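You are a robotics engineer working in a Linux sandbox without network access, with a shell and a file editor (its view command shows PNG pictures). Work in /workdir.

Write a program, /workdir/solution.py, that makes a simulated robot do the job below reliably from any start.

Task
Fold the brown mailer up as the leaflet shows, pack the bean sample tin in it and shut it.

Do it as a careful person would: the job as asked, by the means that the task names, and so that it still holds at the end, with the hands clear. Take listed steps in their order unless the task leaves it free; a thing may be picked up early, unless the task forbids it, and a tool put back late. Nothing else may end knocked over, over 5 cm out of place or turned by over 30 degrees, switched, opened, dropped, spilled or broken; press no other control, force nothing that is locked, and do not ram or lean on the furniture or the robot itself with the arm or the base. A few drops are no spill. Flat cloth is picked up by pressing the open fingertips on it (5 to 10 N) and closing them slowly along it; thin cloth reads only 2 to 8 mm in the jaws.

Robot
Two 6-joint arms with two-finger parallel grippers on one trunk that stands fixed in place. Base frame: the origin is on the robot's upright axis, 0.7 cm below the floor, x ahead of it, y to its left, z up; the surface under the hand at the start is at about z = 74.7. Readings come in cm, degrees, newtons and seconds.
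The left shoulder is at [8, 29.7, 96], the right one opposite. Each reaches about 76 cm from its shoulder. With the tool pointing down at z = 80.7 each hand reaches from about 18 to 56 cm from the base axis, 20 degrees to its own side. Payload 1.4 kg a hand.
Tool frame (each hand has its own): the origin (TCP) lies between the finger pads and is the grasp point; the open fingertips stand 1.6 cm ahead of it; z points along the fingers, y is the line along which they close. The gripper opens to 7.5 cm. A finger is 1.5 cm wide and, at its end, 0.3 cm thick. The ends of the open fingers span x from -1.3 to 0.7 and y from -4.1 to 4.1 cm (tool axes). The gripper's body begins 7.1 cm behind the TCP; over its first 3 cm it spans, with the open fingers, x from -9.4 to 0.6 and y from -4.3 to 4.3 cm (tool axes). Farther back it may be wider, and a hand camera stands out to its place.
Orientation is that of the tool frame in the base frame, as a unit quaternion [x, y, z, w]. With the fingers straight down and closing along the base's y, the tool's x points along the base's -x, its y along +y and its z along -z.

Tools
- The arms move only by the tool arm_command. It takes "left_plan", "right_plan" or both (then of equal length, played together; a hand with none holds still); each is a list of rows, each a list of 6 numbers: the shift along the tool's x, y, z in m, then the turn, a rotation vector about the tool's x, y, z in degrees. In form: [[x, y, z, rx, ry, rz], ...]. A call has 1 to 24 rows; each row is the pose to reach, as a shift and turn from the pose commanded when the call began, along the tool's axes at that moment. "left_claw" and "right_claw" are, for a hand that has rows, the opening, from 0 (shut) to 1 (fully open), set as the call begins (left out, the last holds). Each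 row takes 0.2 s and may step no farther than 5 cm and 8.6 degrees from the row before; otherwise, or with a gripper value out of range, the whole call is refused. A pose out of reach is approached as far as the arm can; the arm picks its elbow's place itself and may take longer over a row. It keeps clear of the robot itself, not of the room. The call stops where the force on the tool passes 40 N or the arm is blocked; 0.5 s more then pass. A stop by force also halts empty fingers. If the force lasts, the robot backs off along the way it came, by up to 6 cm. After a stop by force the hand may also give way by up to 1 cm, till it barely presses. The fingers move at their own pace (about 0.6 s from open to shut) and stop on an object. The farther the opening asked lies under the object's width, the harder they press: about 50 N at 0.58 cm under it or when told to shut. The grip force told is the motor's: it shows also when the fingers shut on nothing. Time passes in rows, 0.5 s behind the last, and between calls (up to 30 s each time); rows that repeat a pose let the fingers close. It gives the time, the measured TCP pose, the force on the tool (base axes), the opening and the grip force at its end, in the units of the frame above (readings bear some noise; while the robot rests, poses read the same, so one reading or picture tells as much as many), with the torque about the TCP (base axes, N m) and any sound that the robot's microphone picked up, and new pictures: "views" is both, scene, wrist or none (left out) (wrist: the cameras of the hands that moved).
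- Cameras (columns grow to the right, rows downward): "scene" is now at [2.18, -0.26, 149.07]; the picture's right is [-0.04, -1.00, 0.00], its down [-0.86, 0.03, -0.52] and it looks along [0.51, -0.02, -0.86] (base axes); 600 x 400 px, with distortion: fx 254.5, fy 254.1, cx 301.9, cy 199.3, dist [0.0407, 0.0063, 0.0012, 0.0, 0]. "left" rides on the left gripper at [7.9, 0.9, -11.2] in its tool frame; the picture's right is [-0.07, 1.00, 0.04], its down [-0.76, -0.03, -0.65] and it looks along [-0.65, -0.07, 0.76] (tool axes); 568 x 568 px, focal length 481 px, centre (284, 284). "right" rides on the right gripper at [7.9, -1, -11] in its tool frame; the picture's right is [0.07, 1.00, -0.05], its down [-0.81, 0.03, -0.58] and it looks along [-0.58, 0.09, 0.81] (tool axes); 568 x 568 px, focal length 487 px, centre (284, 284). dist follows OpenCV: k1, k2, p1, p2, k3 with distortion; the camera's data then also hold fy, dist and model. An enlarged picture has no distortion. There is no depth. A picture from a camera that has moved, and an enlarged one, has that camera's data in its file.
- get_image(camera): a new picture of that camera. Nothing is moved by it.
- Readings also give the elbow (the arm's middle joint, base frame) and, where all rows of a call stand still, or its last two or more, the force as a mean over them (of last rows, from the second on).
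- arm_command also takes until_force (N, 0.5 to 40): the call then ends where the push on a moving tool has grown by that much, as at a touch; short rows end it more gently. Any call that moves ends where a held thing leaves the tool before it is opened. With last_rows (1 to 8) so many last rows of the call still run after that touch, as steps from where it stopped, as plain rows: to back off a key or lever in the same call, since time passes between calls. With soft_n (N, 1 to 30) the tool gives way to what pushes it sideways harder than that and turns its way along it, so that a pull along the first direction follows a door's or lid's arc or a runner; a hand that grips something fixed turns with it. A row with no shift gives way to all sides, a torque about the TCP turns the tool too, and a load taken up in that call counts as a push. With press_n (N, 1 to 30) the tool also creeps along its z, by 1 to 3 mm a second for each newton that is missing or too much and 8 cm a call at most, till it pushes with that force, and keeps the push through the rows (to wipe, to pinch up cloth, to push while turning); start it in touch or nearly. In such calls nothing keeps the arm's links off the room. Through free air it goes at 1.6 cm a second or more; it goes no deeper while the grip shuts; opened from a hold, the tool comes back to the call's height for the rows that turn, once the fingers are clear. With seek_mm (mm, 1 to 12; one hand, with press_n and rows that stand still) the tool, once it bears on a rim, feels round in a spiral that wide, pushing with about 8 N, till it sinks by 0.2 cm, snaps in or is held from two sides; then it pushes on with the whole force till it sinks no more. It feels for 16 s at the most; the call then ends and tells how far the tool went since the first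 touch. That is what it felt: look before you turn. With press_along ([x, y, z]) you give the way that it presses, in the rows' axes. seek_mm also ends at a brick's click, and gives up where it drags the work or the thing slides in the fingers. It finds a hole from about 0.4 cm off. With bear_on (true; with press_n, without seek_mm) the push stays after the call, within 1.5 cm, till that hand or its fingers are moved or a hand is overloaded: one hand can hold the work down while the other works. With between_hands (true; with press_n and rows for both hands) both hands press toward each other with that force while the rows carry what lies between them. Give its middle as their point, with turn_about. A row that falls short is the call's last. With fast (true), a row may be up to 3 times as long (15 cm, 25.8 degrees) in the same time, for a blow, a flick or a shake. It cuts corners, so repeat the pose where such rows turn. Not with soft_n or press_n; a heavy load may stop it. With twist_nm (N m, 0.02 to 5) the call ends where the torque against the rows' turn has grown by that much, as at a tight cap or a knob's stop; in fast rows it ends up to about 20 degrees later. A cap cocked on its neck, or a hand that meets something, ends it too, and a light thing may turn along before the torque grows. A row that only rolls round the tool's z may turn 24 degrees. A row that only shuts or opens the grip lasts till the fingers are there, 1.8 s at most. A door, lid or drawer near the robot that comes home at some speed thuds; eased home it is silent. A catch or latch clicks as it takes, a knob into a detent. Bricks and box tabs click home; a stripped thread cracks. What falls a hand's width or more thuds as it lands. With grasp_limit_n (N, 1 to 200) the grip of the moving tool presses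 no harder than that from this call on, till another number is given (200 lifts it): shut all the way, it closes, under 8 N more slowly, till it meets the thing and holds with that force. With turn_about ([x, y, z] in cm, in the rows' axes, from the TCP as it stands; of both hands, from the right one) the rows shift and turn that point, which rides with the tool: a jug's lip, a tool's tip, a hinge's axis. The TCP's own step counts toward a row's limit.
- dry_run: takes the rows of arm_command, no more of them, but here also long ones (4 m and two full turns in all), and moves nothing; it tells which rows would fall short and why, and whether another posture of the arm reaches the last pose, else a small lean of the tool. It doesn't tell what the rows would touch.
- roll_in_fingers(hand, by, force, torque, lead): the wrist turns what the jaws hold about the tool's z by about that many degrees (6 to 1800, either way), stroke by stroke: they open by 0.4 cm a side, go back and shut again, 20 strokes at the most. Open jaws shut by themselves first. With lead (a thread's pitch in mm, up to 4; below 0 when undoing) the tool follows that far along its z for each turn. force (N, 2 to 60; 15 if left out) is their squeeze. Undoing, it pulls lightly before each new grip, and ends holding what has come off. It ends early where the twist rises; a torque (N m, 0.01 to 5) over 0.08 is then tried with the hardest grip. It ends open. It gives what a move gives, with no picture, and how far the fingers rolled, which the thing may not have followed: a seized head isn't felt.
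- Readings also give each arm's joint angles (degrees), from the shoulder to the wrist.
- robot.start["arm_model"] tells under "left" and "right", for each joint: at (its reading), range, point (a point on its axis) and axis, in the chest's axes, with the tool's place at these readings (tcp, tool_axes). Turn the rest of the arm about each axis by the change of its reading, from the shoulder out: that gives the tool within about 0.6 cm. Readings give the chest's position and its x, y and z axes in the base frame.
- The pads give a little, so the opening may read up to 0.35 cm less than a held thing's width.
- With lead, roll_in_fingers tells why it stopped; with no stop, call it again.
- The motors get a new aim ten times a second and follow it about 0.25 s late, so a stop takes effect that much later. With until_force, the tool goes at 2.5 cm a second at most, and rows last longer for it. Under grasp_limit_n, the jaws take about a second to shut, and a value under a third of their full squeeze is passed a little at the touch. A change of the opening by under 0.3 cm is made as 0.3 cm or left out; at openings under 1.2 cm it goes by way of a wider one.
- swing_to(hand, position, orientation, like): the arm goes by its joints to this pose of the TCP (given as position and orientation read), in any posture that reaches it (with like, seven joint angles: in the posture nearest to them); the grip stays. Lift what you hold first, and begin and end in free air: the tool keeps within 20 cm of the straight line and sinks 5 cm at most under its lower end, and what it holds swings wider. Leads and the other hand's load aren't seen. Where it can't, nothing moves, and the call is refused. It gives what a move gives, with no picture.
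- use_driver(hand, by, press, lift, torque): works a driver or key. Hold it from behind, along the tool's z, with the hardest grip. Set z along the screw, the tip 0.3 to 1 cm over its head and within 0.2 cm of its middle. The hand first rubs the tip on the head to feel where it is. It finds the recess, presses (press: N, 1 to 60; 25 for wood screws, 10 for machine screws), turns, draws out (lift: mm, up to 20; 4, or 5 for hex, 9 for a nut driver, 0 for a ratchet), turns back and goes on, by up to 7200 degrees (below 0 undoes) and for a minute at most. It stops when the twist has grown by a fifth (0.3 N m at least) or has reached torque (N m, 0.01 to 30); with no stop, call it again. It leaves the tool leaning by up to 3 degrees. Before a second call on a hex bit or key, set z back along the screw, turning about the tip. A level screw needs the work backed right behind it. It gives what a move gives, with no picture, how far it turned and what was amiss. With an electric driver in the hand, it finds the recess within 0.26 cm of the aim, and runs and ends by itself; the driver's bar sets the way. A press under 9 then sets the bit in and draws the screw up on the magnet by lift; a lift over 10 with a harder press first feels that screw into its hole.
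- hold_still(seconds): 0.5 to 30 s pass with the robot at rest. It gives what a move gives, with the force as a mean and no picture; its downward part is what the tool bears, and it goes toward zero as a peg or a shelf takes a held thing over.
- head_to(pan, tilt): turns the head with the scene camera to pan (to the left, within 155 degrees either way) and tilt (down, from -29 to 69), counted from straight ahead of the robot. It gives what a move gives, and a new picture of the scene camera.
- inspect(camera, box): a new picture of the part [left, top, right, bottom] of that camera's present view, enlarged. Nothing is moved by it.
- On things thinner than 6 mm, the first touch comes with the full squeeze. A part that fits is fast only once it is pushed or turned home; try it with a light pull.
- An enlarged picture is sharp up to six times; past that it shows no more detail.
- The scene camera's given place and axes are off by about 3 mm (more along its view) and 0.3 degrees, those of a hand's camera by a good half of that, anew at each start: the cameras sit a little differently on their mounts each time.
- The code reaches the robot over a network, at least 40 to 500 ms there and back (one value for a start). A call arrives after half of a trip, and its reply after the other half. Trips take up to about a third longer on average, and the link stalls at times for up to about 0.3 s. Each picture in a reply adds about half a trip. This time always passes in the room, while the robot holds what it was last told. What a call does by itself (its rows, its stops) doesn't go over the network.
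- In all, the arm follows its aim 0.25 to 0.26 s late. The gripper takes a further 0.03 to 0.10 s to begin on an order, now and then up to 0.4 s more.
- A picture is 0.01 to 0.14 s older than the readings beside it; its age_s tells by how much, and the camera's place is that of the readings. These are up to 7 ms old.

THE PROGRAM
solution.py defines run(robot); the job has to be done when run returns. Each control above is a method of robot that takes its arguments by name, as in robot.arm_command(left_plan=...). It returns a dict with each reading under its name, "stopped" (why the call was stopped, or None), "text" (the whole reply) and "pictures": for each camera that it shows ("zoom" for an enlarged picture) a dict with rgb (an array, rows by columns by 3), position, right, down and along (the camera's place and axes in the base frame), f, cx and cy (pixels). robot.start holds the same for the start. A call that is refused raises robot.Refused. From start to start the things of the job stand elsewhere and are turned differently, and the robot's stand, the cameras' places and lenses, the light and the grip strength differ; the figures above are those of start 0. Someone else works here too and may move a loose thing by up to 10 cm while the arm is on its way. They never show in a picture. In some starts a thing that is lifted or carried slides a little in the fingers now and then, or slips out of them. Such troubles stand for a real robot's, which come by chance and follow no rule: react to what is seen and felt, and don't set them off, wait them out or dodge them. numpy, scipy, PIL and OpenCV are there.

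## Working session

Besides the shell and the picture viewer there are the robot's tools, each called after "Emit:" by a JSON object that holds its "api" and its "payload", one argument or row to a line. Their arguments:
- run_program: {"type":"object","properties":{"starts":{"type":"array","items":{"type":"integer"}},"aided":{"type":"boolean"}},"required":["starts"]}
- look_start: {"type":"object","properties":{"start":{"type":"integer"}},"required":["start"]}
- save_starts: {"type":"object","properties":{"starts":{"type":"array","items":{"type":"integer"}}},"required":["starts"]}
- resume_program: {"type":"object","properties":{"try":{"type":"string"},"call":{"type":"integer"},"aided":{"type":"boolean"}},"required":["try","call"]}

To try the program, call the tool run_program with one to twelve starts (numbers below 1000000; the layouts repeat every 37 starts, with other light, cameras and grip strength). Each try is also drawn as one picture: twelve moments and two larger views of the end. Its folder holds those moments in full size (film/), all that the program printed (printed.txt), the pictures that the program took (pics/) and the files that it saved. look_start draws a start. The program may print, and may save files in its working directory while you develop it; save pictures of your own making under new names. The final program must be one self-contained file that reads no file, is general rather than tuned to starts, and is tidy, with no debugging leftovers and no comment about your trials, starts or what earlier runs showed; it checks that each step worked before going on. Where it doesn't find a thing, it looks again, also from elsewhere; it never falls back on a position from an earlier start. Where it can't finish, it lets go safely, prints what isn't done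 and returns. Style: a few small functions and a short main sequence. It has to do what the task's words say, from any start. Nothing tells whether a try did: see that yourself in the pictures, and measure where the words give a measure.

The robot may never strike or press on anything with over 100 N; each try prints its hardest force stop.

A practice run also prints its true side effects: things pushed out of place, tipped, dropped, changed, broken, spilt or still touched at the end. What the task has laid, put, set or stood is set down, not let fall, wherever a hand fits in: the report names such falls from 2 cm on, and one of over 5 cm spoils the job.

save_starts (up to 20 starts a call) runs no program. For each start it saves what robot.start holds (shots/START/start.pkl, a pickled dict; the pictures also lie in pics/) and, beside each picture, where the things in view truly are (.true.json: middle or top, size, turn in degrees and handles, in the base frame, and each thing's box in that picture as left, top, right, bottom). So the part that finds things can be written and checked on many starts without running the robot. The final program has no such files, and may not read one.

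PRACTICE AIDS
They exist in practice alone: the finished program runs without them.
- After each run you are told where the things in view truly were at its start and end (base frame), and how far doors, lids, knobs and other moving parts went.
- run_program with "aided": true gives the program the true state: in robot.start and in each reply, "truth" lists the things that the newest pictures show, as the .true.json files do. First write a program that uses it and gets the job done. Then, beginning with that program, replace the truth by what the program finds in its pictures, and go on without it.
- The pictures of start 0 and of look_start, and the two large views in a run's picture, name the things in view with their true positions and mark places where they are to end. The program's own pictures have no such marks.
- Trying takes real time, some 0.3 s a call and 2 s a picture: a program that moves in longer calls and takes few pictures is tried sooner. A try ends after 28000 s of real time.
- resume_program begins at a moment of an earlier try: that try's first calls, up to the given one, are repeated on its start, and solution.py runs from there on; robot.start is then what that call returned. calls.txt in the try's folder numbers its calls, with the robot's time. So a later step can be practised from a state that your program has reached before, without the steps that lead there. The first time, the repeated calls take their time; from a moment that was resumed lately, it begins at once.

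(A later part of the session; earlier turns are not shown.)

```bash
cd /workdir && cat m4_vision.py m4_wision.py
```

```text
# ---------------------------------------------------------------- seeing

def camera_axes(pic):
    return np.column_stack([pic['right'], pic['down'], pic['along']])


def project(pic, points):
    x, y, z = np.moveaxis((points - pic['position']) @ camera_axes(pic), -1, 0)
    x, y = x / np.maximum(z, .1), y / np.maximum(z, .1)
    k1, k2, p1, p2, k3 = pic.get('dist', np.zeros(5))
    r = x * x + y * y
    radial = 1 + r * (k1 + r * (k2 + r * k3))
    return np.stack([pic['f'] * (x * radial + 2 * p1 * x * y + p2 * (r + 2 * x * x)) + pic['cx'] - .5,
                     pic.get('fy', pic['f']) * (y * radial + 2 * p2 * x * y + p1 * (r + 2 * y * y)) + pic['cy'] - .5], -1)


def sample(image, pixels):
    return map_coordinates(image, np.moveaxis(pixels[..., ::-1], -1, 0), order=1, mode='nearest')


def blur(image, sigma):
    return cv2.GaussianBlur(np.asarray(image, np.float32), (0, 0), sigma)


def redness(rgb):
    rgb = blur(rgb, 1.2) + 4
    return np.log(rgb[..., 0] / rgb[..., 1])


def signed_distance(mask):
    """Distance in pixels from the mask's border, negative inside."""
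    outside, inside = (cv2.distanceTransform(m.astype(np.uint8), cv2.DIST_L2, 0) for m in (~mask, mask))
    return np.where(mask, .5 - inside, outside - .5)


def make_blank_map():
    numbers = np.zeros((2000, 2000), np.uint8)
    for number, panel in enumerate(PANELS.values(), 1):
        cv2.fillPoly(numbers, [np.int32((panel.corners[:, :2] + 40) * 25 * 16)], number, shift=4)
    return numbers


BLANK_MAP = make_blank_map()
BLANK_FIELD = signed_distance(BLANK_MAP > 0) / 25 + .02


def blank_distance(points):
    """How far points in the mailer's axes lie outside the flat blank's outline."""
    return sample(BLANK_FIELD, (points[..., :2] + 40) * 25)


def outline_rays(pic):
    """Rays, in the camera's axes, along the border between brown card and green table."""
    red = redness(pic['rgb'])
    down, across = np.gradient(blur(red, 1.2))
    rows, columns = np.nonzero(cv2.Canny(np.int16(across * 1e4), np.int16(down * 1e4), 250, 400, L2gradient=True))
    pixels = np.column_stack([columns, rows])
    way = unit(np.column_stack([across[rows, columns], down[rows, columns]]))
    profile = sample(red, pixels + np.arange(-6, 7)[:, None, None] * way)
    low, high = profile[:2].mean(0), profile[-2:].mean(0)
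    step = (high - low) * (high > .04) * (low > -.55)
    clean = step > max(.25, .8 * np.percentile(np.r_[step, 0], 85))
    shift = (.5 - (profile[2:-2] - low)[:, clean] / (high - low)[clean]).sum(0)
    pixels = (pixels[clean] + shift[:, None] * way[clean])[::3]
    return np.column_stack([pixels + .5 - [pic['cx'], pic['cy']], np.full(len(pixels), pic['f'])])


def outline_misfit(mailer, eye, rays):
    eye, rays = mailer.local(eye), rays @ turn(mailer.place[3] * Z)
    slopes = rays / np.minimum(rays[:, 2:], -1)
    return np.minimum(*(blank_distance(eye + (z - eye[2]) * slopes) for z in (0, CARD)))


def fit(misfit, start, spread, scales, usual=None):
    """Robust least squares, from coarse to fine, with a weak pull towards the usual values."""
    usual, found = start if usual is None else usual, start
    for scale in scales:
        def cost(x):
            e = misfit(x) / scale
            return np.r_[.3 * e / np.hypot(1, e), (x - usual) / spread]
        found = least_squares(lambda t: cost(found + (t - 1) * spread), np.ones(len(start)), diff_step=.001,
                              max_nfev=12, ftol=1e-3).x * spread - spread + found
    return found


PLAN_STEP = .5
PLAN = np.stack(np.meshgrid(np.arange(0, 100, PLAN_STEP), np.arange(-65, 85, PLAN_STEP), [0.]), -1)[:, :, 0]


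def from_above(pic, height):
    """The picture redrawn as a plan of the level at this height."""
    return cv2.remap(pic['rgb'], np.float32(project(pic, PLAN + height * Z)), None, cv2.INTER_LINEAR)


def matches(plan, weights, reach, yaws):
    """Where and how turned a pattern of weights fits a plan, best first: the match, x, y and the yaw."""
    count = int(reach / PLAN_STEP)
    grid = np.stack(np.meshgrid(*[np.arange(-count, count + 1) * PLAN_STEP] * 2, [0.]), -1)[:, :, 0]
    plan = np.pad(np.float32(plan), count, mode='edge')
    fits = np.array([cv2.matchTemplate(plan, np.float32(high / high.sum() - low / low.sum()), cv2.TM_CCORR)
                     for high, low in (weights(grid @ turn(yaw * Z)) for yaw in yaws)])
    while True:
        k, row, column = np.unravel_index(fits.argmax(), fits.shape)
        yield fits.max(), *PLAN[row, column, :2], yaws[k]
        fits[:, norm(PLAN - PLAN[row, column]) < reach] = -9


def spot_blank(pic, table):
    """The rough place of the flat blank in a wide picture, or None."""
    def weights(points):
        return blank_distance(points) < 0, abs(blank_distance(points) - 2) < 2
    plan = np.clip(redness(from_above(pic, table)), -.2, .2)
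    match, x, y, yaw = next(matches(plan, weights, 37, range(-225, 135, 5)))
    return [x, y, table, yaw] if match > .13 else None


def spot_tin(pic, table):
    """The likeliest places of the tin in a wide picture, by its pale label between the dark teal ends."""
    def weights(points):
        along, across = abs(points[..., 0]), abs(points[..., 1])
        return (along < 3.3) & (across < 1.8), (abs(along - 5.2) < .9) & (across < 2.4)
    red, green, blue = np.moveaxis(np.log(blur(from_above(pic, table + TIN[2]), .5) + 8), -1, 0)
    teal = (green + blue) / 2 - red
    pale = cv2.morphologyEx(np.minimum(red, blue + .2), cv2.MORPH_TOPHAT, np.ones((15, 15)))
    teal = cv2.morphologyEx(teal, cv2.MORPH_TOPHAT, np.ones((19, 19)))
    found = matches(np.minimum(pale, .6) - np.minimum(teal, .6), weights, 7, range(0, 180, 10))
    return [np.array([x, y, table, yaw]) for match, x, y, yaw in islice(found, 4) if match > .45]


def fit_tin(pic, place):
    """The tin's exact place from its label in a close picture, or None."""
    def colour(points):
        return np.log([sample(channel, project(pic, points)) + 8 for channel in np.moveaxis(blur(pic['rgb'], 1), -1, 0)])
    grid = np.stack(np.meshgrid(*[np.arange(-100, 101) / 10] * 2, [TIN[2]]), -1)[:, :, 0] + place[:3]
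    light = colour(grid)
    label = np.percentile(light[:, 80:121, 80:121], 80, (1, 2))
    pale = cv2.morphologyEx(np.uint8(light[0] > label[0] - .5), cv2.MORPH_OPEN, np.ones((3, 3)))
    for contour in cv2.findContours(pale, cv2.RETR_LIST, cv2.CHAIN_APPROX_SIMPLE)[0]:
        middle, sides, yaw = cv2.minAreaRect(contour)
        found = np.array([*grid[0, 0, :2] + np.array(middle) / 10, place[2], yaw + 90 * (sides[1] > sides[0])])
        if norm(np.sort(sides) / 10 - LABEL) < .8:
            red, _, blue = label[:, None] - colour(Mailer(found).world(np.array([[5, 0, TIN[2]], [-5, 0, TIN[2]]])))
            if np.minimum(blue, red - blue).max() > .3:
                return found
    return None


def map_table(pic, mailer):
    """The table's front and right edges (inward normals and offsets), and balls that fence off the leaflet."""
    red = redness(from_above(pic, mailer.place[2]))
    distance = blank_distance(mailer.local(PLAN))
    table, card = np.percentile(red[abs(distance - 4) < 2], 40), np.median(red[distance < -1])
    green = cv2.morphologyEx(np.uint8(red < .75 * table + .25 * card), cv2.MORPH_OPEN, np.ones((7, 7)))
    _, labels = cv2.connectedComponents(green | np.uint8(distance < 2))
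    top = (labels == np.median(labels[distance < 0])) & (green > 0)
    points = PLAN[top]

    def support(way):
        return np.sum((points @ way < (points @ way).min() + 1) & (points[:, 0] > MOUNT_SHADOW + 2))
    inward = max((turn(angle * Z) @ U for angle in np.arange(-35, 80, .5)), key=support)
    offset = (points @ inward).min() - .5
    normals = np.column_stack([inward, np.cross(Z, inward)])
    strange = np.uint8(~top & (distance > 2) & (PLAN @ inward > offset + 35) & (PLAN[..., 0] > MOUNT_SHADOW))
    strange = cv2.morphologyEx(strange, cv2.MORPH_OPEN, cv2.getStructuringElement(cv2.MORPH_ELLIPSE, (17, 17)))
    rim = PLAN[abs(signed_distance(strange > 0) + 6) < .5][::3]
    fence = [np.column_stack([rim + .5 * h * unit(rim) + (mailer.place[2] + h) * Z, np.full(len(rim), 3.2)])
             for h in range(1, 27, 5)]
    return (normals, (points @ normals).min(0) - .5), np.vstack(fence)


def fit_blank(pic, place, height_spread):
    rays = outline_rays(pic) @ camera_axes(pic).T

    def misfit(x):
        return outline_misfit(Mailer(x[:4]), pic['position'], rays) - x[4]
    found = fit(misfit, np.r_[place, 0], np.array([5, 5, height_spread, 15, .05]), (1.5, .5, .15))
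    return found[:4], np.sum(abs(misfit(found)) < .2)


def take_view(arm, mailer, pic):
    """What is needed of a hand camera's picture: the joint angles, and the eye and rays in the hand's axes."""
    p, R, _ = arm.read
    return arm.link_angles(), R.T @ (pic['position'] - p), outline_rays(pic) @ camera_axes(pic).T @ R, mailer


def camera_mount(arm, q, errors):
    p, R, _ = arm.corrected(q, errors)
    return Pose(p + R @ errors[18:21], R @ turn(errors[21:]))


def true_picture(arm, pic):
    """A hand camera's picture with the camera's place as calibrated."""
    p, R, _ = camera_mount(arm, arm.link_angles(), arm.errors)
    R = R @ arm.read.R.T
    return {**pic, 'position': p + R @ (pic['position'] - arm.read.p), **{way: R @ pic[way] for way in ('right', 'down', 'along')}}


def locate_hand(arm, view, scales):
    """The pose of the camera's mount at which the flat blank looks as in this view, or None."""
    q, eye, rays, mailer = view
    p, R, _ = camera_mount(arm, q, arm.errors)
    rays = rays[abs(outline_misfit(mailer, p + R @ eye, rays @ R.T)) < 2.5 * scales[0]]

    def misfit(x):
        return outline_misfit(mailer, p + x[:3] + turn(x[3:]) @ R @ eye, rays @ (turn(x[3:]) @ R).T)
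    found = fit(misfit, np.zeros(6), np.repeat([.7, 2.5], 3), scales)
    if np.sum(abs(misfit(found)) < .1) < max(80, .6 * len(rays)):
        return None
    return Pose(p + found[:3], turn(found[3:]) @ R)


def fit_arm(arm, views):
    """Fit the arm's errors to its views of the flat blank. Gives the number of views that agree."""
    def misfit(errors):
        pairs = [(camera_mount(arm, q, errors), pose) for q, pose in seen if pose is not None]
        return np.ravel([[a.p - b.p, turn_of(a.R @ b.R.T) / 4] for a, b in pairs])
    for scales in ((1.6, .6, .2, .06), (.5, .2, .06)):
        seen = [(view[0], locate_hand(arm, view, scales)) for view in views]
        arm.errors = fit(misfit, arm.errors, 12 * ERROR_SPREAD, (1, .3), USUAL_ERRORS)
    return np.sum(norm(misfit(arm.errors).reshape(-1, 6)) < .5)


NAMES = list(PANELS)
CHAINS = [('back', 'lid', -1.4), ('lid', 'tuck', -2), *((side + a, side + b, k) for side in ('right ', 'left ') for a, b, k in
                                                        (('outer', 'inner', -1.6), ('outer', 'top', -1.4), ('top', 'inner', -1.1)))]
SPRINGY = {'front', 'back', 'lid', 'tuck', *family('right outer'), *family('left outer')}


def make_rim_pieces():
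    """The ends of short pieces of all panels' rims, and the panel that each belongs to."""
    rims = [rim_points(panel.corners) for panel in PANELS.values()]
    return (np.concatenate([np.stack([rim, np.roll(rim, -1, 0)], 1) for rim in rims]),
            np.repeat(range(len(rims)), list(map(len, rims))))


RIM_PIECES, RIM_OWNERS = make_rim_pieces()


def in_sight(points, eye, R, t):
    """Which points no panel hides from the eye, with the panels turned by R and shifted by t."""
    points, eye = (points - t[:, None]) @ R, (eye - t[:, None]) @ R
    share = points[..., 2:] - CARD / 2
    share /= points[..., 2:] - eye[..., 2:]
    cells = np.int32(np.clip(points[..., :2] + share * (eye - points)[..., :2] + 40, 0, 79) * 25)
    hit = BLANK_MAP[cells[..., 1], cells[..., 0]] == np.arange(len(R))[:, None] + 1
    return ~(hit & (share[..., 0] > .005)).any(0)


def chroma(pic):
    light = np.log(blur(pic['rgb'], .8) + 2)
    return light[..., :1] - light[..., 1:]


def learn_palette(pic, blank):
    """The hues of the flat blank and of the table round it."""
    distance, hues = blank_distance(blank.local(PLAN)), chroma({'rgb': from_above(pic, blank.place[2])})
    return np.median(hues[distance < -1], 0), np.median(hues[abs(distance - 2) < 1], 0)


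def likeness(pic, palette, arms):
    """A function that tells, in cm2, how well a mailer's outline and edges agree with this picture, around the arms."""
    free = np.ones(pic['rgb'].shape[:2], np.float32)
    for *centre, radius in arms:
        depth = (centre - pic['position']) @ pic['along']
        cv2.circle(free, np.int32(project(pic, np.array(centre))), int((radius + .8) * pic['f'] / depth), 0, -1)
    light = np.log(blur(pic['rgb'][..., 0], .8) + 6)
    card = np.float32(np.clip(5 * ((chroma(pic) - palette[1]) / (palette[0] - palette[1])).min(-1) - 2.5, -1, 1)) * free
    inside = signed_distance((blur(card, 1) > -.3) & (free > 0)) < -4
    down, across = np.gradient(light) * inside
    edges = np.sqrt([blur((cos(a) * down - sin(a) * across) ** 2, 1) for a in range(0, 180, 30)])
    edges = np.tanh((edges - [blur(edge, 5) for edge in edges] - np.median(edges[:, inside])).clip(0) / EDGE_STRENGTH)
    edges = ((edges - EDGE_PENALTY) * inside).reshape(6, -1)
    shade, brown = light[::3, ::3], card[::3, ::3] > 0

    def score(mailer):
        R, t = mailer.frames()
        eye = mailer.local(pic['position'])
        ends = RIM_PIECES @ R[RIM_OWNERS].transpose(0, 2, 1) + t[RIM_OWNERS, None]
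        skin = CARD / 2 * R[RIM_OWNERS, :, 2]
        a, b, *faces = np.int32(16 * project(pic, mailer.world(np.array([*ends.swapaxes(0, 1), ends[:, 0] + skin,
                                                                          ends[:, 0] - skin]))))
        panels, lines = np.zeros((2, *card.shape), np.uint8)
        nearness = np.bincount(RIM_OWNERS, ends[:, 0] @ (eye + 150 * Z)) / np.bincount(RIM_OWNERS)
        for k, face in product(nearness.argsort().tolist(), faces):
            cv2.fillPoly(panels, [face[RIM_OWNERS == k]], k + 1, shift=4)
        outline = cv2.mean(card, panels)[0] * cv2.countNonZero(panels) - 9 * card[::3, ::3][(panels[::3, ::3] == 1) & ~brown].sum()
        count, total, squares = (np.bincount(panels[::3, ::3][brown], shade[brown] ** n)[1:] for n in range(3))
        patchiness = 9 * (squares - total ** 2 / np.maximum(count, 1)).sum()
        slopes, seen = np.round(atan(*(b - a).T[::-1]) / 30) % 6, in_sight(ends.mean(1), eye, R, t)
        for k in range(6):
            cv2.polylines(lines, np.stack([a, b], 1)[seen & (slopes == k)], False, k + 1, 2, shift=4)
        drawn = np.flatnonzero(lines > 0)
        pixels = outline - PATCH * patchiness + EDGE_WEIGHT * edges[lines.flat[drawn] - 1, drawn].sum()
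        return pixels * (85 / pic['f']) ** 2 + 3 * ends[..., 2].clip(max=0).sum()
    return score


EDGE_STRENGTH, EDGE_WEIGHT, EDGE_PENALTY, DOUBT, PATCH = .02, 2, .1, 1., 1.


def fit_mailer(score, guess, loose):
    """The mailer that scores best near the guess, by its place and the angles of the loose creases."""
    def changed(x):
        return Mailer(guess.place + [x[0] / 6, x[1] / 6, 0, x[2] / 2],
                      {**guess.folds, **{name: guess.folds[name] + by for name, by in zip(loose, x[3:])}})

    def merit(x):
        mailer = changed(x)
        if not -30 < min(mailer.folds.values()) <= max(mailer.folds.values()) < 120:
            return -np.inf
        return score(mailer) - DOUBT * np.log1p(abs(x[3:]) / 4).sum()
    ways = list(np.eye(3 + len(loose)))
    ways += [ways[3 + loose.index(a)] + k * ways[3 + loose.index(b)] for a, b, k in CHAINS if a in loose and b in loose]

    def climb(x, stages):
        best = merit(x)
        for step, count, some in stages:
            for way in some:
                best, x = max([(best, x)] + [(merit(x + k * step * way), x + k * step * way)
                                             for k in range(-count, count + 1) if k], key=lambda pair: pair[0])
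        return best, x
    starts = [climb(0 * ways[0], [(9, 6, ways[:3])] * 3 + [(2, 3, ways[:3])] * 2)[1]]
    starts += [0 * ways[0]] * int(norm(starts[0]) > 3)
    spring = np.r_[NIL, [-36 * (guess.folds[name] == 90 and name in SPRINGY) for name in loose]]
    starts += [starts[-1] + spring] * int(spring.sum() < -40)
    stages = [(4, 3, ways[3:]), (2, 2, ways), (5, 20, ways[3:]), (2, 3, ways), (4, 5, ways[3:]), (2, 2, ways)]
    _, x = max((climb(x, stages) for x in starts), key=lambda pair: pair[0])
    return changed(climb(x, [(1, 2, ways), (.5, 1, ways)] * 2)[1])
```

```bash
cd /workdir && cat m5_bench.py m9_main.py xd.py x6.py x7.py
```

```text
# ---------------------------------------------------------------- the bench

PARKED = np.array([-60, -15, 95, 72, 90, 0])


class Bench(Rig):
    """The robot with all that it knows of the table, the leaflet, the mailer and the tin."""

    def __init__(self, robot):
        super().__init__(robot)
        self.mailer = Mailer([0, 0, TABLE_GUESS, 0])
        self.tin = self.station = self.edge = self.wide = self.holder = self.grip = self.held = None
        self.fence, self.locked, self.tops = NOTHING, set(), {}
        self.random = np.random.default_rng(0)

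    def inland(self, points):
        """How far points lie from the table's edge."""
        return (points @ self.edge[0] - self.edge[1]).min(-1)

    def things(self):
        return np.vstack([self.fence, tin_balls(self.tin), self.mailer.balls()])

    def other(self, arm):
        return self.left if arm is self.right else self.right

    def room(self, arm, pose, things, touching=False):
        """The least distance of the arm from these things, the robot's mount and the table."""
        balls = arm.balls(pose)
        _, _, z, r = balls.T
        return min(ball_gap(balls, things), mount_gap(balls), (z - r)[r > 1.2 * touching].min() - self.mailer.place[2])

    def route(self, arm, goal):
        """A way through free air, even in the joints, with detours as far as they are needed."""
        other = self.other(arm)
        things = np.vstack([self.things(), other.body() + [0, 0, 0, 2]])
        ends = np.array([arm.link_angles(), arm.angles_for(goal)[0]])
        rooms = [min(3, self.room(arm, pose, things) - .3) for pose in (arm.pose(), goal)]
        for attempt in range(600 * (arm.angles_for(goal)[1] > -2)):
            detour = self.random.normal(size=(2, 6)) * [1, 1, 1, 1, .6, 1] + [0, -1, 0, 0, 0, 0]
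            knots = np.linspace(*ends, 4) + np.pad(detour, ((1, 1), (0, 0))) * min(attempt / 5, 25)
            knots[1:3] = np.clip(knots[1:3], JOINT_LOW + [8, 8, 40, 8, 8, 8], JOINT_HIGH - 8)
            way = [arm.corrected(q, arm.errors) for a, b in zip(knots, knots[1:])
                   for q in np.linspace(a, b, int(max(abs(b - a) / [3, 3, 3, 5, 5, 6])) + 2)[1:]]
            if all(arm.angles_for(pose)[1] > -8 and self.room(arm, pose, things) >
                   min(3, *(r + norm(pose.p - end.p) / 6 for r, end in zip(rooms, (way[0], goal)))) for pose in way):
                return way
        raise Failed(f'the {arm.name} hand finds no free way')

    def travel(self, arm, goal, gap=None, **options):
        arm.contact = NIL
        if gap is not None and abs(gap - arm.gap) > .3:
            self.move({arm: [arm.goal]}, gap=gap)
        if not self.move({arm: self.route(arm, goal)}, step=4.4, **options):
            raise Failed(f'the {arm.name} hand was stopped on its way')

    def park(self, *arms):
        for arm in arms:
            if max(abs(arm.q - PARKED)) > 6:
                self.travel(arm, arm.corrected(PARKED, arm.errors))
            if arm.unsure:
                self.swing(arm, Pose(*forward(arm.side, PARKED)[:2]))

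    def look_wide(self, pan=12, tilt=56):
        self.wide = self.take(self.robot.head_to(pan=pan, tilt=tilt))['pictures']['scene']
        return self.wide

    def look_close(self, point, width):
        half = np.array([width / 2, width / 3])
        middle = np.clip(project(self.wide, point), half, [600, 400] - half)
        box = np.r_[middle - half, middle + half].astype(int).tolist()
        self.seen = self.robot.inspect(camera='scene', box=box)
        return self.seen['pictures']['zoom']

    def look_from(self, arm):
        return true_picture(arm, self.robot.get_image(camera=arm.name)['pictures'][arm.name])


GAZES = (12, 56), (-15, 56), (35, 58), (10, 45)
BLANK_CORNERS = [(s * u, v, 0) for u, v in ((17, -8), (17, 8), (12, 14), (10, 25)) for s in (1, -1)]


def find_blank(bench, height_spread=.001):
    for gaze in GAZES:
        place = spot_blank(bench.look_wide(*gaze), bench.mailer.place[2])
        if place is not None:
            place, support = fit_blank(bench.look_close(Mailer(place).world(6 * V), 240), place, height_spread)
            if support > 120:
                bench.mailer = Mailer(place)
                return
    raise Failed('the flat mailer was not found')


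def survey(bench):
    """Find the blank, the table's edge, the leaflet and the tin."""
    bench.move({arm: [Pose(*forward(arm.side, q)[:2]) for q in np.linspace(arm.q, [arm.q[0], *PARKED[1:]], 4)]
                for arm in bench.arms}, step=4)
    bench.park(*bench.arms)
    find_blank(bench, 1.5)
    bench.edge, bench.fence = map_table(bench.wide, bench.mailer)
    find_tin(bench)


def find_tin(bench):
    """Look for the tin from the head, and then behind the mailer from the right hand."""
    def views():
        for gaze in GAZES[:2]:
            for place in spot_tin(bench.look_wide(*gaze), table):
                yield bench.look_close(place[:3] + TIN[2] * Z, 102), place
        for pose in viewpoints(bench, bench.right, 5, [(22, 4, 0), (19, 15, 0), (15, 26, 0), (4, 22, 0)]):
            bench.travel(bench.right, pose)
            pic = bench.look_from(bench.right)
            yield from product([pic], spot_tin(pic, table))
    table, bench.tin = bench.mailer.place[2], None
    bench.tin = next((place for place in starmap(fit_tin, views()) if place is not None), None)
    bench.park(bench.right)
    if bench.tin is None:
        raise Failed('the tin was not found')


def find_both(bench):
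    find_blank(bench)
    find_tin(bench)


def viewpoints(bench, arm, count, spots):
    """Poses, as unlike each other as can be, from which the hand's camera sees these spots in the mailer's axes."""
    things, found = bench.things(), []
    for _ in range(1500):
        lean, tilt, roll, distance = bench.random.uniform([-5, -10, -110, 25], [35, 50, 110, 32])
        R = turn(-lean * V) @ turn(-arm.side * tilt * U) @ axes(-Z, -U) @ turn(roll * Z)
        spot = bench.mailer.world(bench.random.choice(spots))
        pose = Pose(spot - R @ ([7.9, 0, -12.7] + distance * unit([-.4, 0, 1])), R)
        q, margin = arm.angles_for(pose)
        if margin > 10 and bench.inland(spot) > 5 and spot[0] > 26 and bench.room(arm, pose, things) > 4.5:
            found.append((q / [15, 20, 25, 25, 20, 50], pose))
    chosen = [min(found, key=lambda view: norm(view[0] - np.mean([q for q, _ in found], 0)))]
    while len(chosen) < count:
        chosen.append(max(found, key=lambda view: min(norm(view[0] - q) for q, _ in chosen)))
    return [pose for _, pose in chosen[:1] + sorted(chosen[1:], key=lambda view: view[0][5])]


def calibrate(bench, arm, count):
    """Learn how the arm truly stands at its readings, from its camera's pictures of the flat blank."""
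    for _ in range(3):
        rests, views, mailer = [], [], bench.mailer
        for pose in viewpoints(bench, arm, count, BLANK_CORNERS):
            bench.travel(arm, pose)
            bench.take(bench.robot.hold_still(seconds=.5))
            rests.append((arm.q, arm.lag()))
            views.append(take_view(arm, mailer, bench.robot.get_image(camera=arm.name)['pictures'][arm.name]))
        bench.park(arm)
        arm.learn_friction(rests)
        find_blank(bench)
        print('  calibrated', arm.name, bench.mailer.place - mailer.place)
        if max(abs(bench.mailer.place - mailer.place)) < .4 and fit_arm(arm, views) > count / 2:
            return
    raise Failed(f'the {arm.name} arm could not be calibrated')


# ---------------------------------------------------------------- the job

def look(bench):
    """Take the free hands out of the way and see how the mailer stands."""
    bench.park(*(arm for arm in bench.arms if arm is not bench.holder))
    if bench.holder and not bench.held:
        let_go(bench)
        bench.park(*bench.arms)
    loose = [name for name in NAMES[1:] if name not in bench.locked]
    pic = bench.look_close(bench.mailer.world(3 * V + 5 * Z), 180)
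    score = likeness(pic, np.vstack([arm.balls(arm.pose()) for arm in bench.arms]))
    bench.mailer = checked(bench, pic, fit_mailer(score, bench.mailer, loose))


def back_off(bench, arm):
    """Set down the tin if the hand has it, open the fingers unless they are shut, and draw them out."""
    if len(arm.load) and abs(arm.gap - TIN[1]) < .5:
        bench.move({arm: [shifted(arm.pose(), (bench.mailer.place[2] - arm.pose().p[2]) * Z)]}, .5, until_force=10)
    arm.load, pose = NOTHING, arm.pose()
    bench.move({arm: [pose] * 3}, gap=max(5, arm.gap + 1) * (arm.gap > .1))
    bench.move({arm: [shifted(pose, up * Z - 7 * pose.R[:, 2]) for up in (0, 3)]}, 1.5)


def recover(bench):
    """Let go of everything, and take both hands away."""
    for _ in range(3):
        try:
            for arm in sorted(bench.arms, key=lambda arm: arm is bench.holder):
                if arm is bench.holder:
                    let_go(bench)
                elif len(arm.load) or bench.room(arm, arm.pose(), bench.things()) < 3:
                    back_off(bench, arm)
            bench.park(*bench.arms)
            return
        except (Failed, bench.robot.Refused) as trouble:
            print('While letting go:', trouble)


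def ensure(bench, aim, done, step, tries=3, check=look, needed=True):
    """Do a step and check it, again and again till its aim is reached."""
    for _ in range(tries):
        if done():
            return
        begin(bench, aim)
        try:
            step()
            check(bench)
        except (Failed, bench.robot.Refused) as trouble:
            print(f'Trying to {aim}: {trouble}')
            recover(bench)
            check(bench)
    if needed and not done():
        raise Failed(f'could not {aim}')


def bring_mailer(bench, place, slack, **options):
    """Drag the mailer towards its station till it is within the slack of this place."""
    ensure(bench, 'turn the mailer to face the robot', lambda: all(abs(bench.mailer.place - place) < slack),
           lambda: drag_mailer(bench), needed=False, **options)


def straighten(bench):
    if not bench.held:
        bring_mailer(bench, np.clip(BEST_STATION, bench.station - 1, bench.station + 1), (2, 3, 9, 5.5), tries=2)


def fold(bench, name, low, step, *args, high=125, held=None, unless=lambda: False, **options):
    def attempt():
        if held:
            holding(bench, *held)
        straighten(bench)
        step(bench, *args)
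    ensure(bench, f'fold the {name}', lambda: unless() or low < bench.mailer.folds[name] < high, attempt, **options)


def make_room(bench):
    def aside(place):
        return ball_gap(tin_balls(place), keep_out)
    survey(bench)
    for arm in bench.arms:
        calibrate(bench, arm, 5)
    bench.station = choose_station(bench)
    there = Mailer(bench.station)
    keep_out = np.vstack([*(Mailer(place).footprint()[::2] for place in blank_path(bench, bench.fence)[2:]),
                          there.footprint() + [0, 0, 0, 1.5], placed(there, RIGHT_HAND_ROOM)])
    print('station', bench.station, 'blank', bench.mailer.place, 'tin', bench.tin, 'edge %.0f %.0f' % (atan(*bench.edge[0][1::-1, 0]), bench.edge[1][0]))
    ensure(bench, 'slide the tin aside', lambda: aside(bench.tin) > -.5, lambda: slide_tin(bench, aside), 7, find_both)
    bring_mailer(bench, bench.station, (.8, 1.2, 9, 2.2), tries=6, check=find_blank)
    find_blank(bench, 1.5)
    for arm in bench.arms:
        calibrate(bench, arm, 11)


def raise_walls(bench):
    def attempt():
        straighten(bench)
        fold(bench, 'left front ear', 22, lift_ear, unless=lambda: bench.mailer.folds['front'] > 14, tries=4)
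        fold(bench, 'front', 25, lift_front)
        fold(bench, 'back', 22, crease_back)
        straighten(bench)
        raise_back(bench)
    ensure(bench, 'raise the front and back wall', lambda: bench.mailer.folds['back'] > 58, attempt)


def holding(bench, arm, what):
    """See to it that this hand holds the front wall, the ears or the finished side."""
    def take():
        if what == 'ears':
            holding(bench, bench.right, 'front')
        elif bench.holder:
            let_go(bench)
            look(bench)
        straighten(bench)
        {'front': pinch_front, 'ears': hold_ears, 'side': pinch_side, 'ridge': hold_ridge}[what](bench, arm)
    ensure(bench, f'hold the {what}', lambda: (bench.holder, bench.held) == (arm, what), take, 2)


def lock_side(bench, arm, held):
    holding(bench, bench.other(arm), held)
    begin(bench, 'roll')
    if sum(bench.mailer.folds[name] for name in family(arm.name + ' outer')) < 235:
        if bench.mailer.folds[arm.name + ' top'] < 42:
            crease_top(bench, arm)
        roll_side(bench, arm)
    else:
        reach(bench, arm, shifted(astride(arm), 7 * Z - 3 * V), 4.4)
        stroke(bench, arm, [astride(arm)])
    squeeze_side(bench, arm)
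    let_go(bench)


def fold_right_side(bench):
    left, right = bench.arms
    for arm in right, left:
        for wall in 'back', 'front':
            fold(bench, f'{arm.name} {wall} ear', 70, fold_ear, arm, wall, held=(bench.other(arm), 'front'))
        fold(bench, 'right outer', 32, raise_side, right, held=(left, 'front'))
    fold(bench, 'lid', -30, lean_lid, high=-4, held=(left, 'ears'))
    lock_side(bench, right, 'ears')


def fold_left_side(bench):
    left, right = bench.arms
    for wall in 'back', 'front':
        fold(bench, f'left {wall} ear', 70, fold_ear, left, wall, held=(right, 'side'))
    fold(bench, 'left outer', 32, raise_side, left, held=(right, 'side'))
    lock_side(bench, left, 'side')


def fold_sides(bench):
    ensure(bench, 'lock the right wall', lambda: 'right top' in bench.locked, lambda: fold_right_side(bench))
    ensure(bench, 'lock the left wall', lambda: 'left top' in bench.locked, lambda: fold_left_side(bench))


def pack(bench):
    def check(bench):
        look(bench)
        find_tin(bench)
    find_tin(bench)
    ensure(bench, 'pack the tin', lambda: norm(bench.mailer.local(bench.tin[:3])) < 5, lambda: pack_tin(bench), 7, check)
    bench.packed, bench.tin = bench.mailer.local(bench.tin[:3]), None


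def shut(bench):
    for arm in bench.arms[::-1]:
        fold(bench, arm.name + ' wing', 80, fold_wing, arm)
    holder, arm = bench.arms if bench.mailer.local(6 * U)[0] > 0 else bench.arms[::-1]
    fold(bench, 'tuck', 38, fold_tuck, arm, held=(holder, 'ridge'))
    fold(bench, 'lid', 15, lower_lid, arm, held=(holder, 'ridge'))
    fold(bench, 'lid', 68, tuck_in, arm, held=(holder, 'ridge'))
    recover(bench)
    fold(bench, 'lid', 85, press_lid, holder)

# ---- dev helpers
import pickle, time, os
np.set_printoptions(precision=1, suppress=True, linewidth=200)
_take = Rig.take
def take(self, reply):
    for l in reply['text'].split('\n'):
        if not l.startswith(('t:', 'left_', 'right_', 'chest', 'head', 'stops so')) and 'joints allow' not in l and 'pics/' not in l: print('  >>', l[:300])
    track(self, reply.get('truth'))
    return _take(self, reply)
Rig.take = take
class Count:
    def __init__(s, robot, n=0): s.r, s.n, s.start, s.Refused = robot, n, robot.start, robot.Refused
    def __getattr__(s, k):
        def f(**kw):
            r = getattr(s.r, k)(**kw); s.n += 1; return r
        return f
def short(n): return n.replace('brown mailer', '').replace(' wall', '').replace('lid wing', 'wing').replace(' flap', '').strip()
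def true_place(truth):
    T = {short(t['name']): t for t in truth}; m = T.get('')
    if m is None: return None
    A = [(0, 0)]; B = [m['centre'][:2]]
    for n in ('front', 'back', 'left outer', 'right outer'):
        if n in T: A += [PANELS[n].hinge[:2]]; B += [T[n]['pivot'][:2]]
    A = np.array(A) @ [1, 1j]; B = np.array(B) @ [1, 1j]
    a = np.angle(((B - B.mean()) * np.conj(A - A.mean())).sum() + 10 * np.exp(1j * np.radians(m['yaw']))); o = B.mean() - A.mean() * np.exp(1j * a)
    return np.array([o.real, o.imag, m['centre'][2], np.degrees(a), m['tilt']])
SHOTS = []
USE_TRUTH = True
QUIET = True
def track(b, T):
    if not T: return
    if not hasattr(b, 'tf'): b.tf = dict.fromkeys(PANELS, 0.); b.tp = None; b.shown = dict(b.tf)
    b.fresh = set()
    for t in T:
        if 'now' in t and short(t['name']) in PANELS: b.tf[short(t['name'])] = t['now']; b.fresh.add(short(t['name']))
    p = true_place(T)
    if p is not None and (b.tp is None or len(b.fresh) > 4 or norm(p - b.tp) > .7): b.tp = p
def changes(b):
    o = ''
    for n, v in b.tf.items():
        if abs(v - b.shown[n]) > (.7 if n in ('front', 'back') and v > 84 else 2.5): o += '%s=%.0f ' % (sh(n), v); b.shown[n] = v
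    return o
def sh(n): return n.replace('left ', 'L').replace('right ', 'R').replace(' ear', 'E')
_print = print
def print(*a, **k):
    with open('full.txt', 'a') as f: _print(*a, **k, file=f)
    if not QUIET or str(a[0]).startswith(('EXC', 'Trying', 'While', 'Not', 'END')): _print(*a, **k)
def note(b, tag='', arm=None):
    if not hasattr(b, 'bias'): return
    o = ''
    if arm: o += '%s tip %s err %s m%d ' % (arm.name[0], b.mailer.local(arm.pose().p), b.mailer.local(arm.pose().p) - b.mailer.local(arm.goal.p), arm.angles_for(arm.goal)[1])
    d = b.tp[:4] + b.bias - b.mailer.place
    if norm(d[:3]) > .3 or abs(d[3]) > 1 or b.tp[4]: o += 'MOVED %s tilt %d ' % (d, b.tp[4])
    print('  ', b.robot.n, tag, o + changes(b))
def trace(b, arm, extra):
    if not hasattr(b, 'bias'): return
    keep = dict(b.shown); note(b, '~ x%s' % extra, arm); b.shown = keep
def checked(b, pic, seen):
    if not hasattr(b, 'bias'):
        SHOTS.append((b.robot.n, pic, None, None, np.vstack([a.balls(a.pose()) for a in b.arms]), b.mailer.place, dict(b.mailer.folds), set(b.locked)))
        print('  SEE', len(SHOTS) - 1, seen.place, ' '.join('%s=%.0f' % (sh(n), v) for n, v in seen.folds.items() if abs(v) > 4 and n not in b.locked)); return seen
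    track(b, b.seen.get('truth')); tr = Mailer(b.tp[:4] + b.bias, b.tf); tr.place[2] = seen.place[2]
    SHOTS.append((b.robot.n, pic, tr.place.copy(), dict(b.tf), np.vstack([a.balls(a.pose()) for a in b.arms]), b.mailer.place, dict(b.mailer.folds), set(b.locked)))
    print('  LOOK', len(SHOTS) - 1, 'moved', (tr.place - b.mailer.place)[[0, 1, 3]], changes(b), '| vision', (seen.place - tr.place)[[0, 1, 3]],
          ' '.join('%s %.0f/%.0f' % (sh(n), seen.folds[n], v) for n, v in b.tf.items() if abs(seen.folds[n] - v) > 4.5 and n not in b.locked))
    tr.folds.update(dict.fromkeys(b.locked, 90))
    return tr if USE_TRUTH else seen
AIMS = []
def begin(b, aim):
    AIMS.append(aim)
    if len(AIMS) > 60 or (AIMS[-3:] == [aim] * 3 and aim.startswith(('fold', 'raise'))) or AIMS.count(aim) > 1 and aim.startswith('lock'): raise KeyError('dev stop at ' + aim)
    if hasattr(b, 'tf') and not hasattr(b, 'bias') and aim.startswith('fold'): b.bias = b.mailer.place - b.tp[:4]; print('bias', b.bias)
    print('##', b.robot.n, aim, '%.0fs' % (time.time() - T0)); save(b, 'c%d' % b.robot.n)
T0 = time.time()
def save(b, name):
    r = b.robot; b.robot = None; st = dict(b.__dict__); st['arms'] = [{**a.__dict__, 'views': []} for a in b.arms]; st['holder'] = b.holder and b.holder.name; st['seen'] = None; st['mailer'] = b.mailer.__dict__; del st['left'], st['right']
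    pickle.dump((r.n, st), open(name + '.ck', 'wb')) if False else open(name + '.ck', 'wb').write(pickle.dumps((r.n, plain(st)))); b.robot = r
def plain(x):
    if isinstance(x, Pose): return ('POSE', *x)
    if isinstance(x, dict): return {k: plain(v) for k, v in x.items()}
    if isinstance(x, list): return [plain(v) for v in x]
    return x
def restore(robot, *paths):
    def off(path):
        st = pickle.load(open('/workdir/runs/' + path + '.ck', 'rb'))[1]['reply']
        return sum(norm(np.subtract(st[k + '_position'], robot.start[k + '_position'])) for k in ('left', 'right')) + abs(st['t'] - robot.start['t']) / 5
    path = min(paths, key=off); print('from', path, off(path))
    n, st = pickle.load(open('/workdir/runs/' + path + '.ck', 'rb')); b = Bench(Count(robot, n))
    for a, d in zip(b.arms, st.pop('arms')): a.__dict__.update({k: Pose(*v[1:]) if isinstance(v, tuple) else v for k, v in d.items()})
    b.mailer.__dict__.update(st.pop('mailer')); del st['robot']; b.__dict__.update(st)
    if b.grip is not None: b.grip = Pose(*b.grip[1:]); b.holder = getattr(b, b.holder); b.held = b.held or ('front' if b.grip.p[1] < -5 else None)
    return b
def run(robot):
    try: main(robot)
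    except Exception as e:
        import traceback; print('EXC', repr(e), [(f.name, f.lineno) for f in traceback.extract_tb(e.__traceback__)][1:])
    print('END %.0fs' % (time.time() - T0)); robot.head_to(pan=-150, tilt=-25)
    pickle.dump(SHOTS, open('shots.pkl', 'wb')); pickle.dump(LOG, open('log.pkl', 'wb'))
_send = Rig.send
def send(self, commands, options):
    n = max(map(len, commands.values())); P = [commands.get(a, [a.command] * n) for a in self.arms]
    g = [ball_gap(self.left.balls(l), self.right.balls(r)) for l, r in zip(*P)]; k = int(np.argmin(g))
    if g[k] < 1:
        A, B = self.left.balls(P[0][k]), self.right.balls(P[1][k]); G = cdist(A[:, :3], B[:, :3]) - A[:, 3:] - B[:, 3]
        print('  ARMS %.1f' % g[k], *np.unravel_index(G.argmin(), G.shape))
    for a in commands:
        q, m = min((inverse(a.side, *c[:2]) for c in commands[a]), key=lambda t: t[1])
        if m < 1: print('  LIMIT', a.name, q)
    ok = _send(self, commands, options)
    for a in commands: LOG.append((a.side, ok, a.q, inverse(a.side, *commands[a][-1][:2])[0], commands[a][-1].force, self.reply[a.name + '_ft_force'], self.reply[a.name + '_torque'], a.pose().p - a.goal.p))
    return ok
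LOG = []
Rig.send = send
def state(b,tag,arm):
    if hasattr(b,'tf'): print('  ',b.robot.n,tag,'%.2f'%arm.gap,' '.join('%s%.1f'%('' if n in b.fresh else '?',b.tf[n]) for n in ['front','back',*family(arm.name+' outer')]),'clicks',b.clicks)
def main(robot):
    b=Bench(Count(robot));L,R=b.arms
    make_room(b);raise_walls(b);fold_sides(b);pack(b);shut(b)
def main(robot):
    b=restore(robot,'101_start3/c630','098_start12/c683');L,R=b.arms
    shut(b)
    for k in range(3):
        b.take(b.robot.hold_still(seconds=20));b.look_close(b.mailer.world(3 * V + 5 * Z), 100);track(b,b.seen['truth']);_print(b.tf['lid'],b.tf['tuck'],b.tf['back'],b.tf['front'])
```

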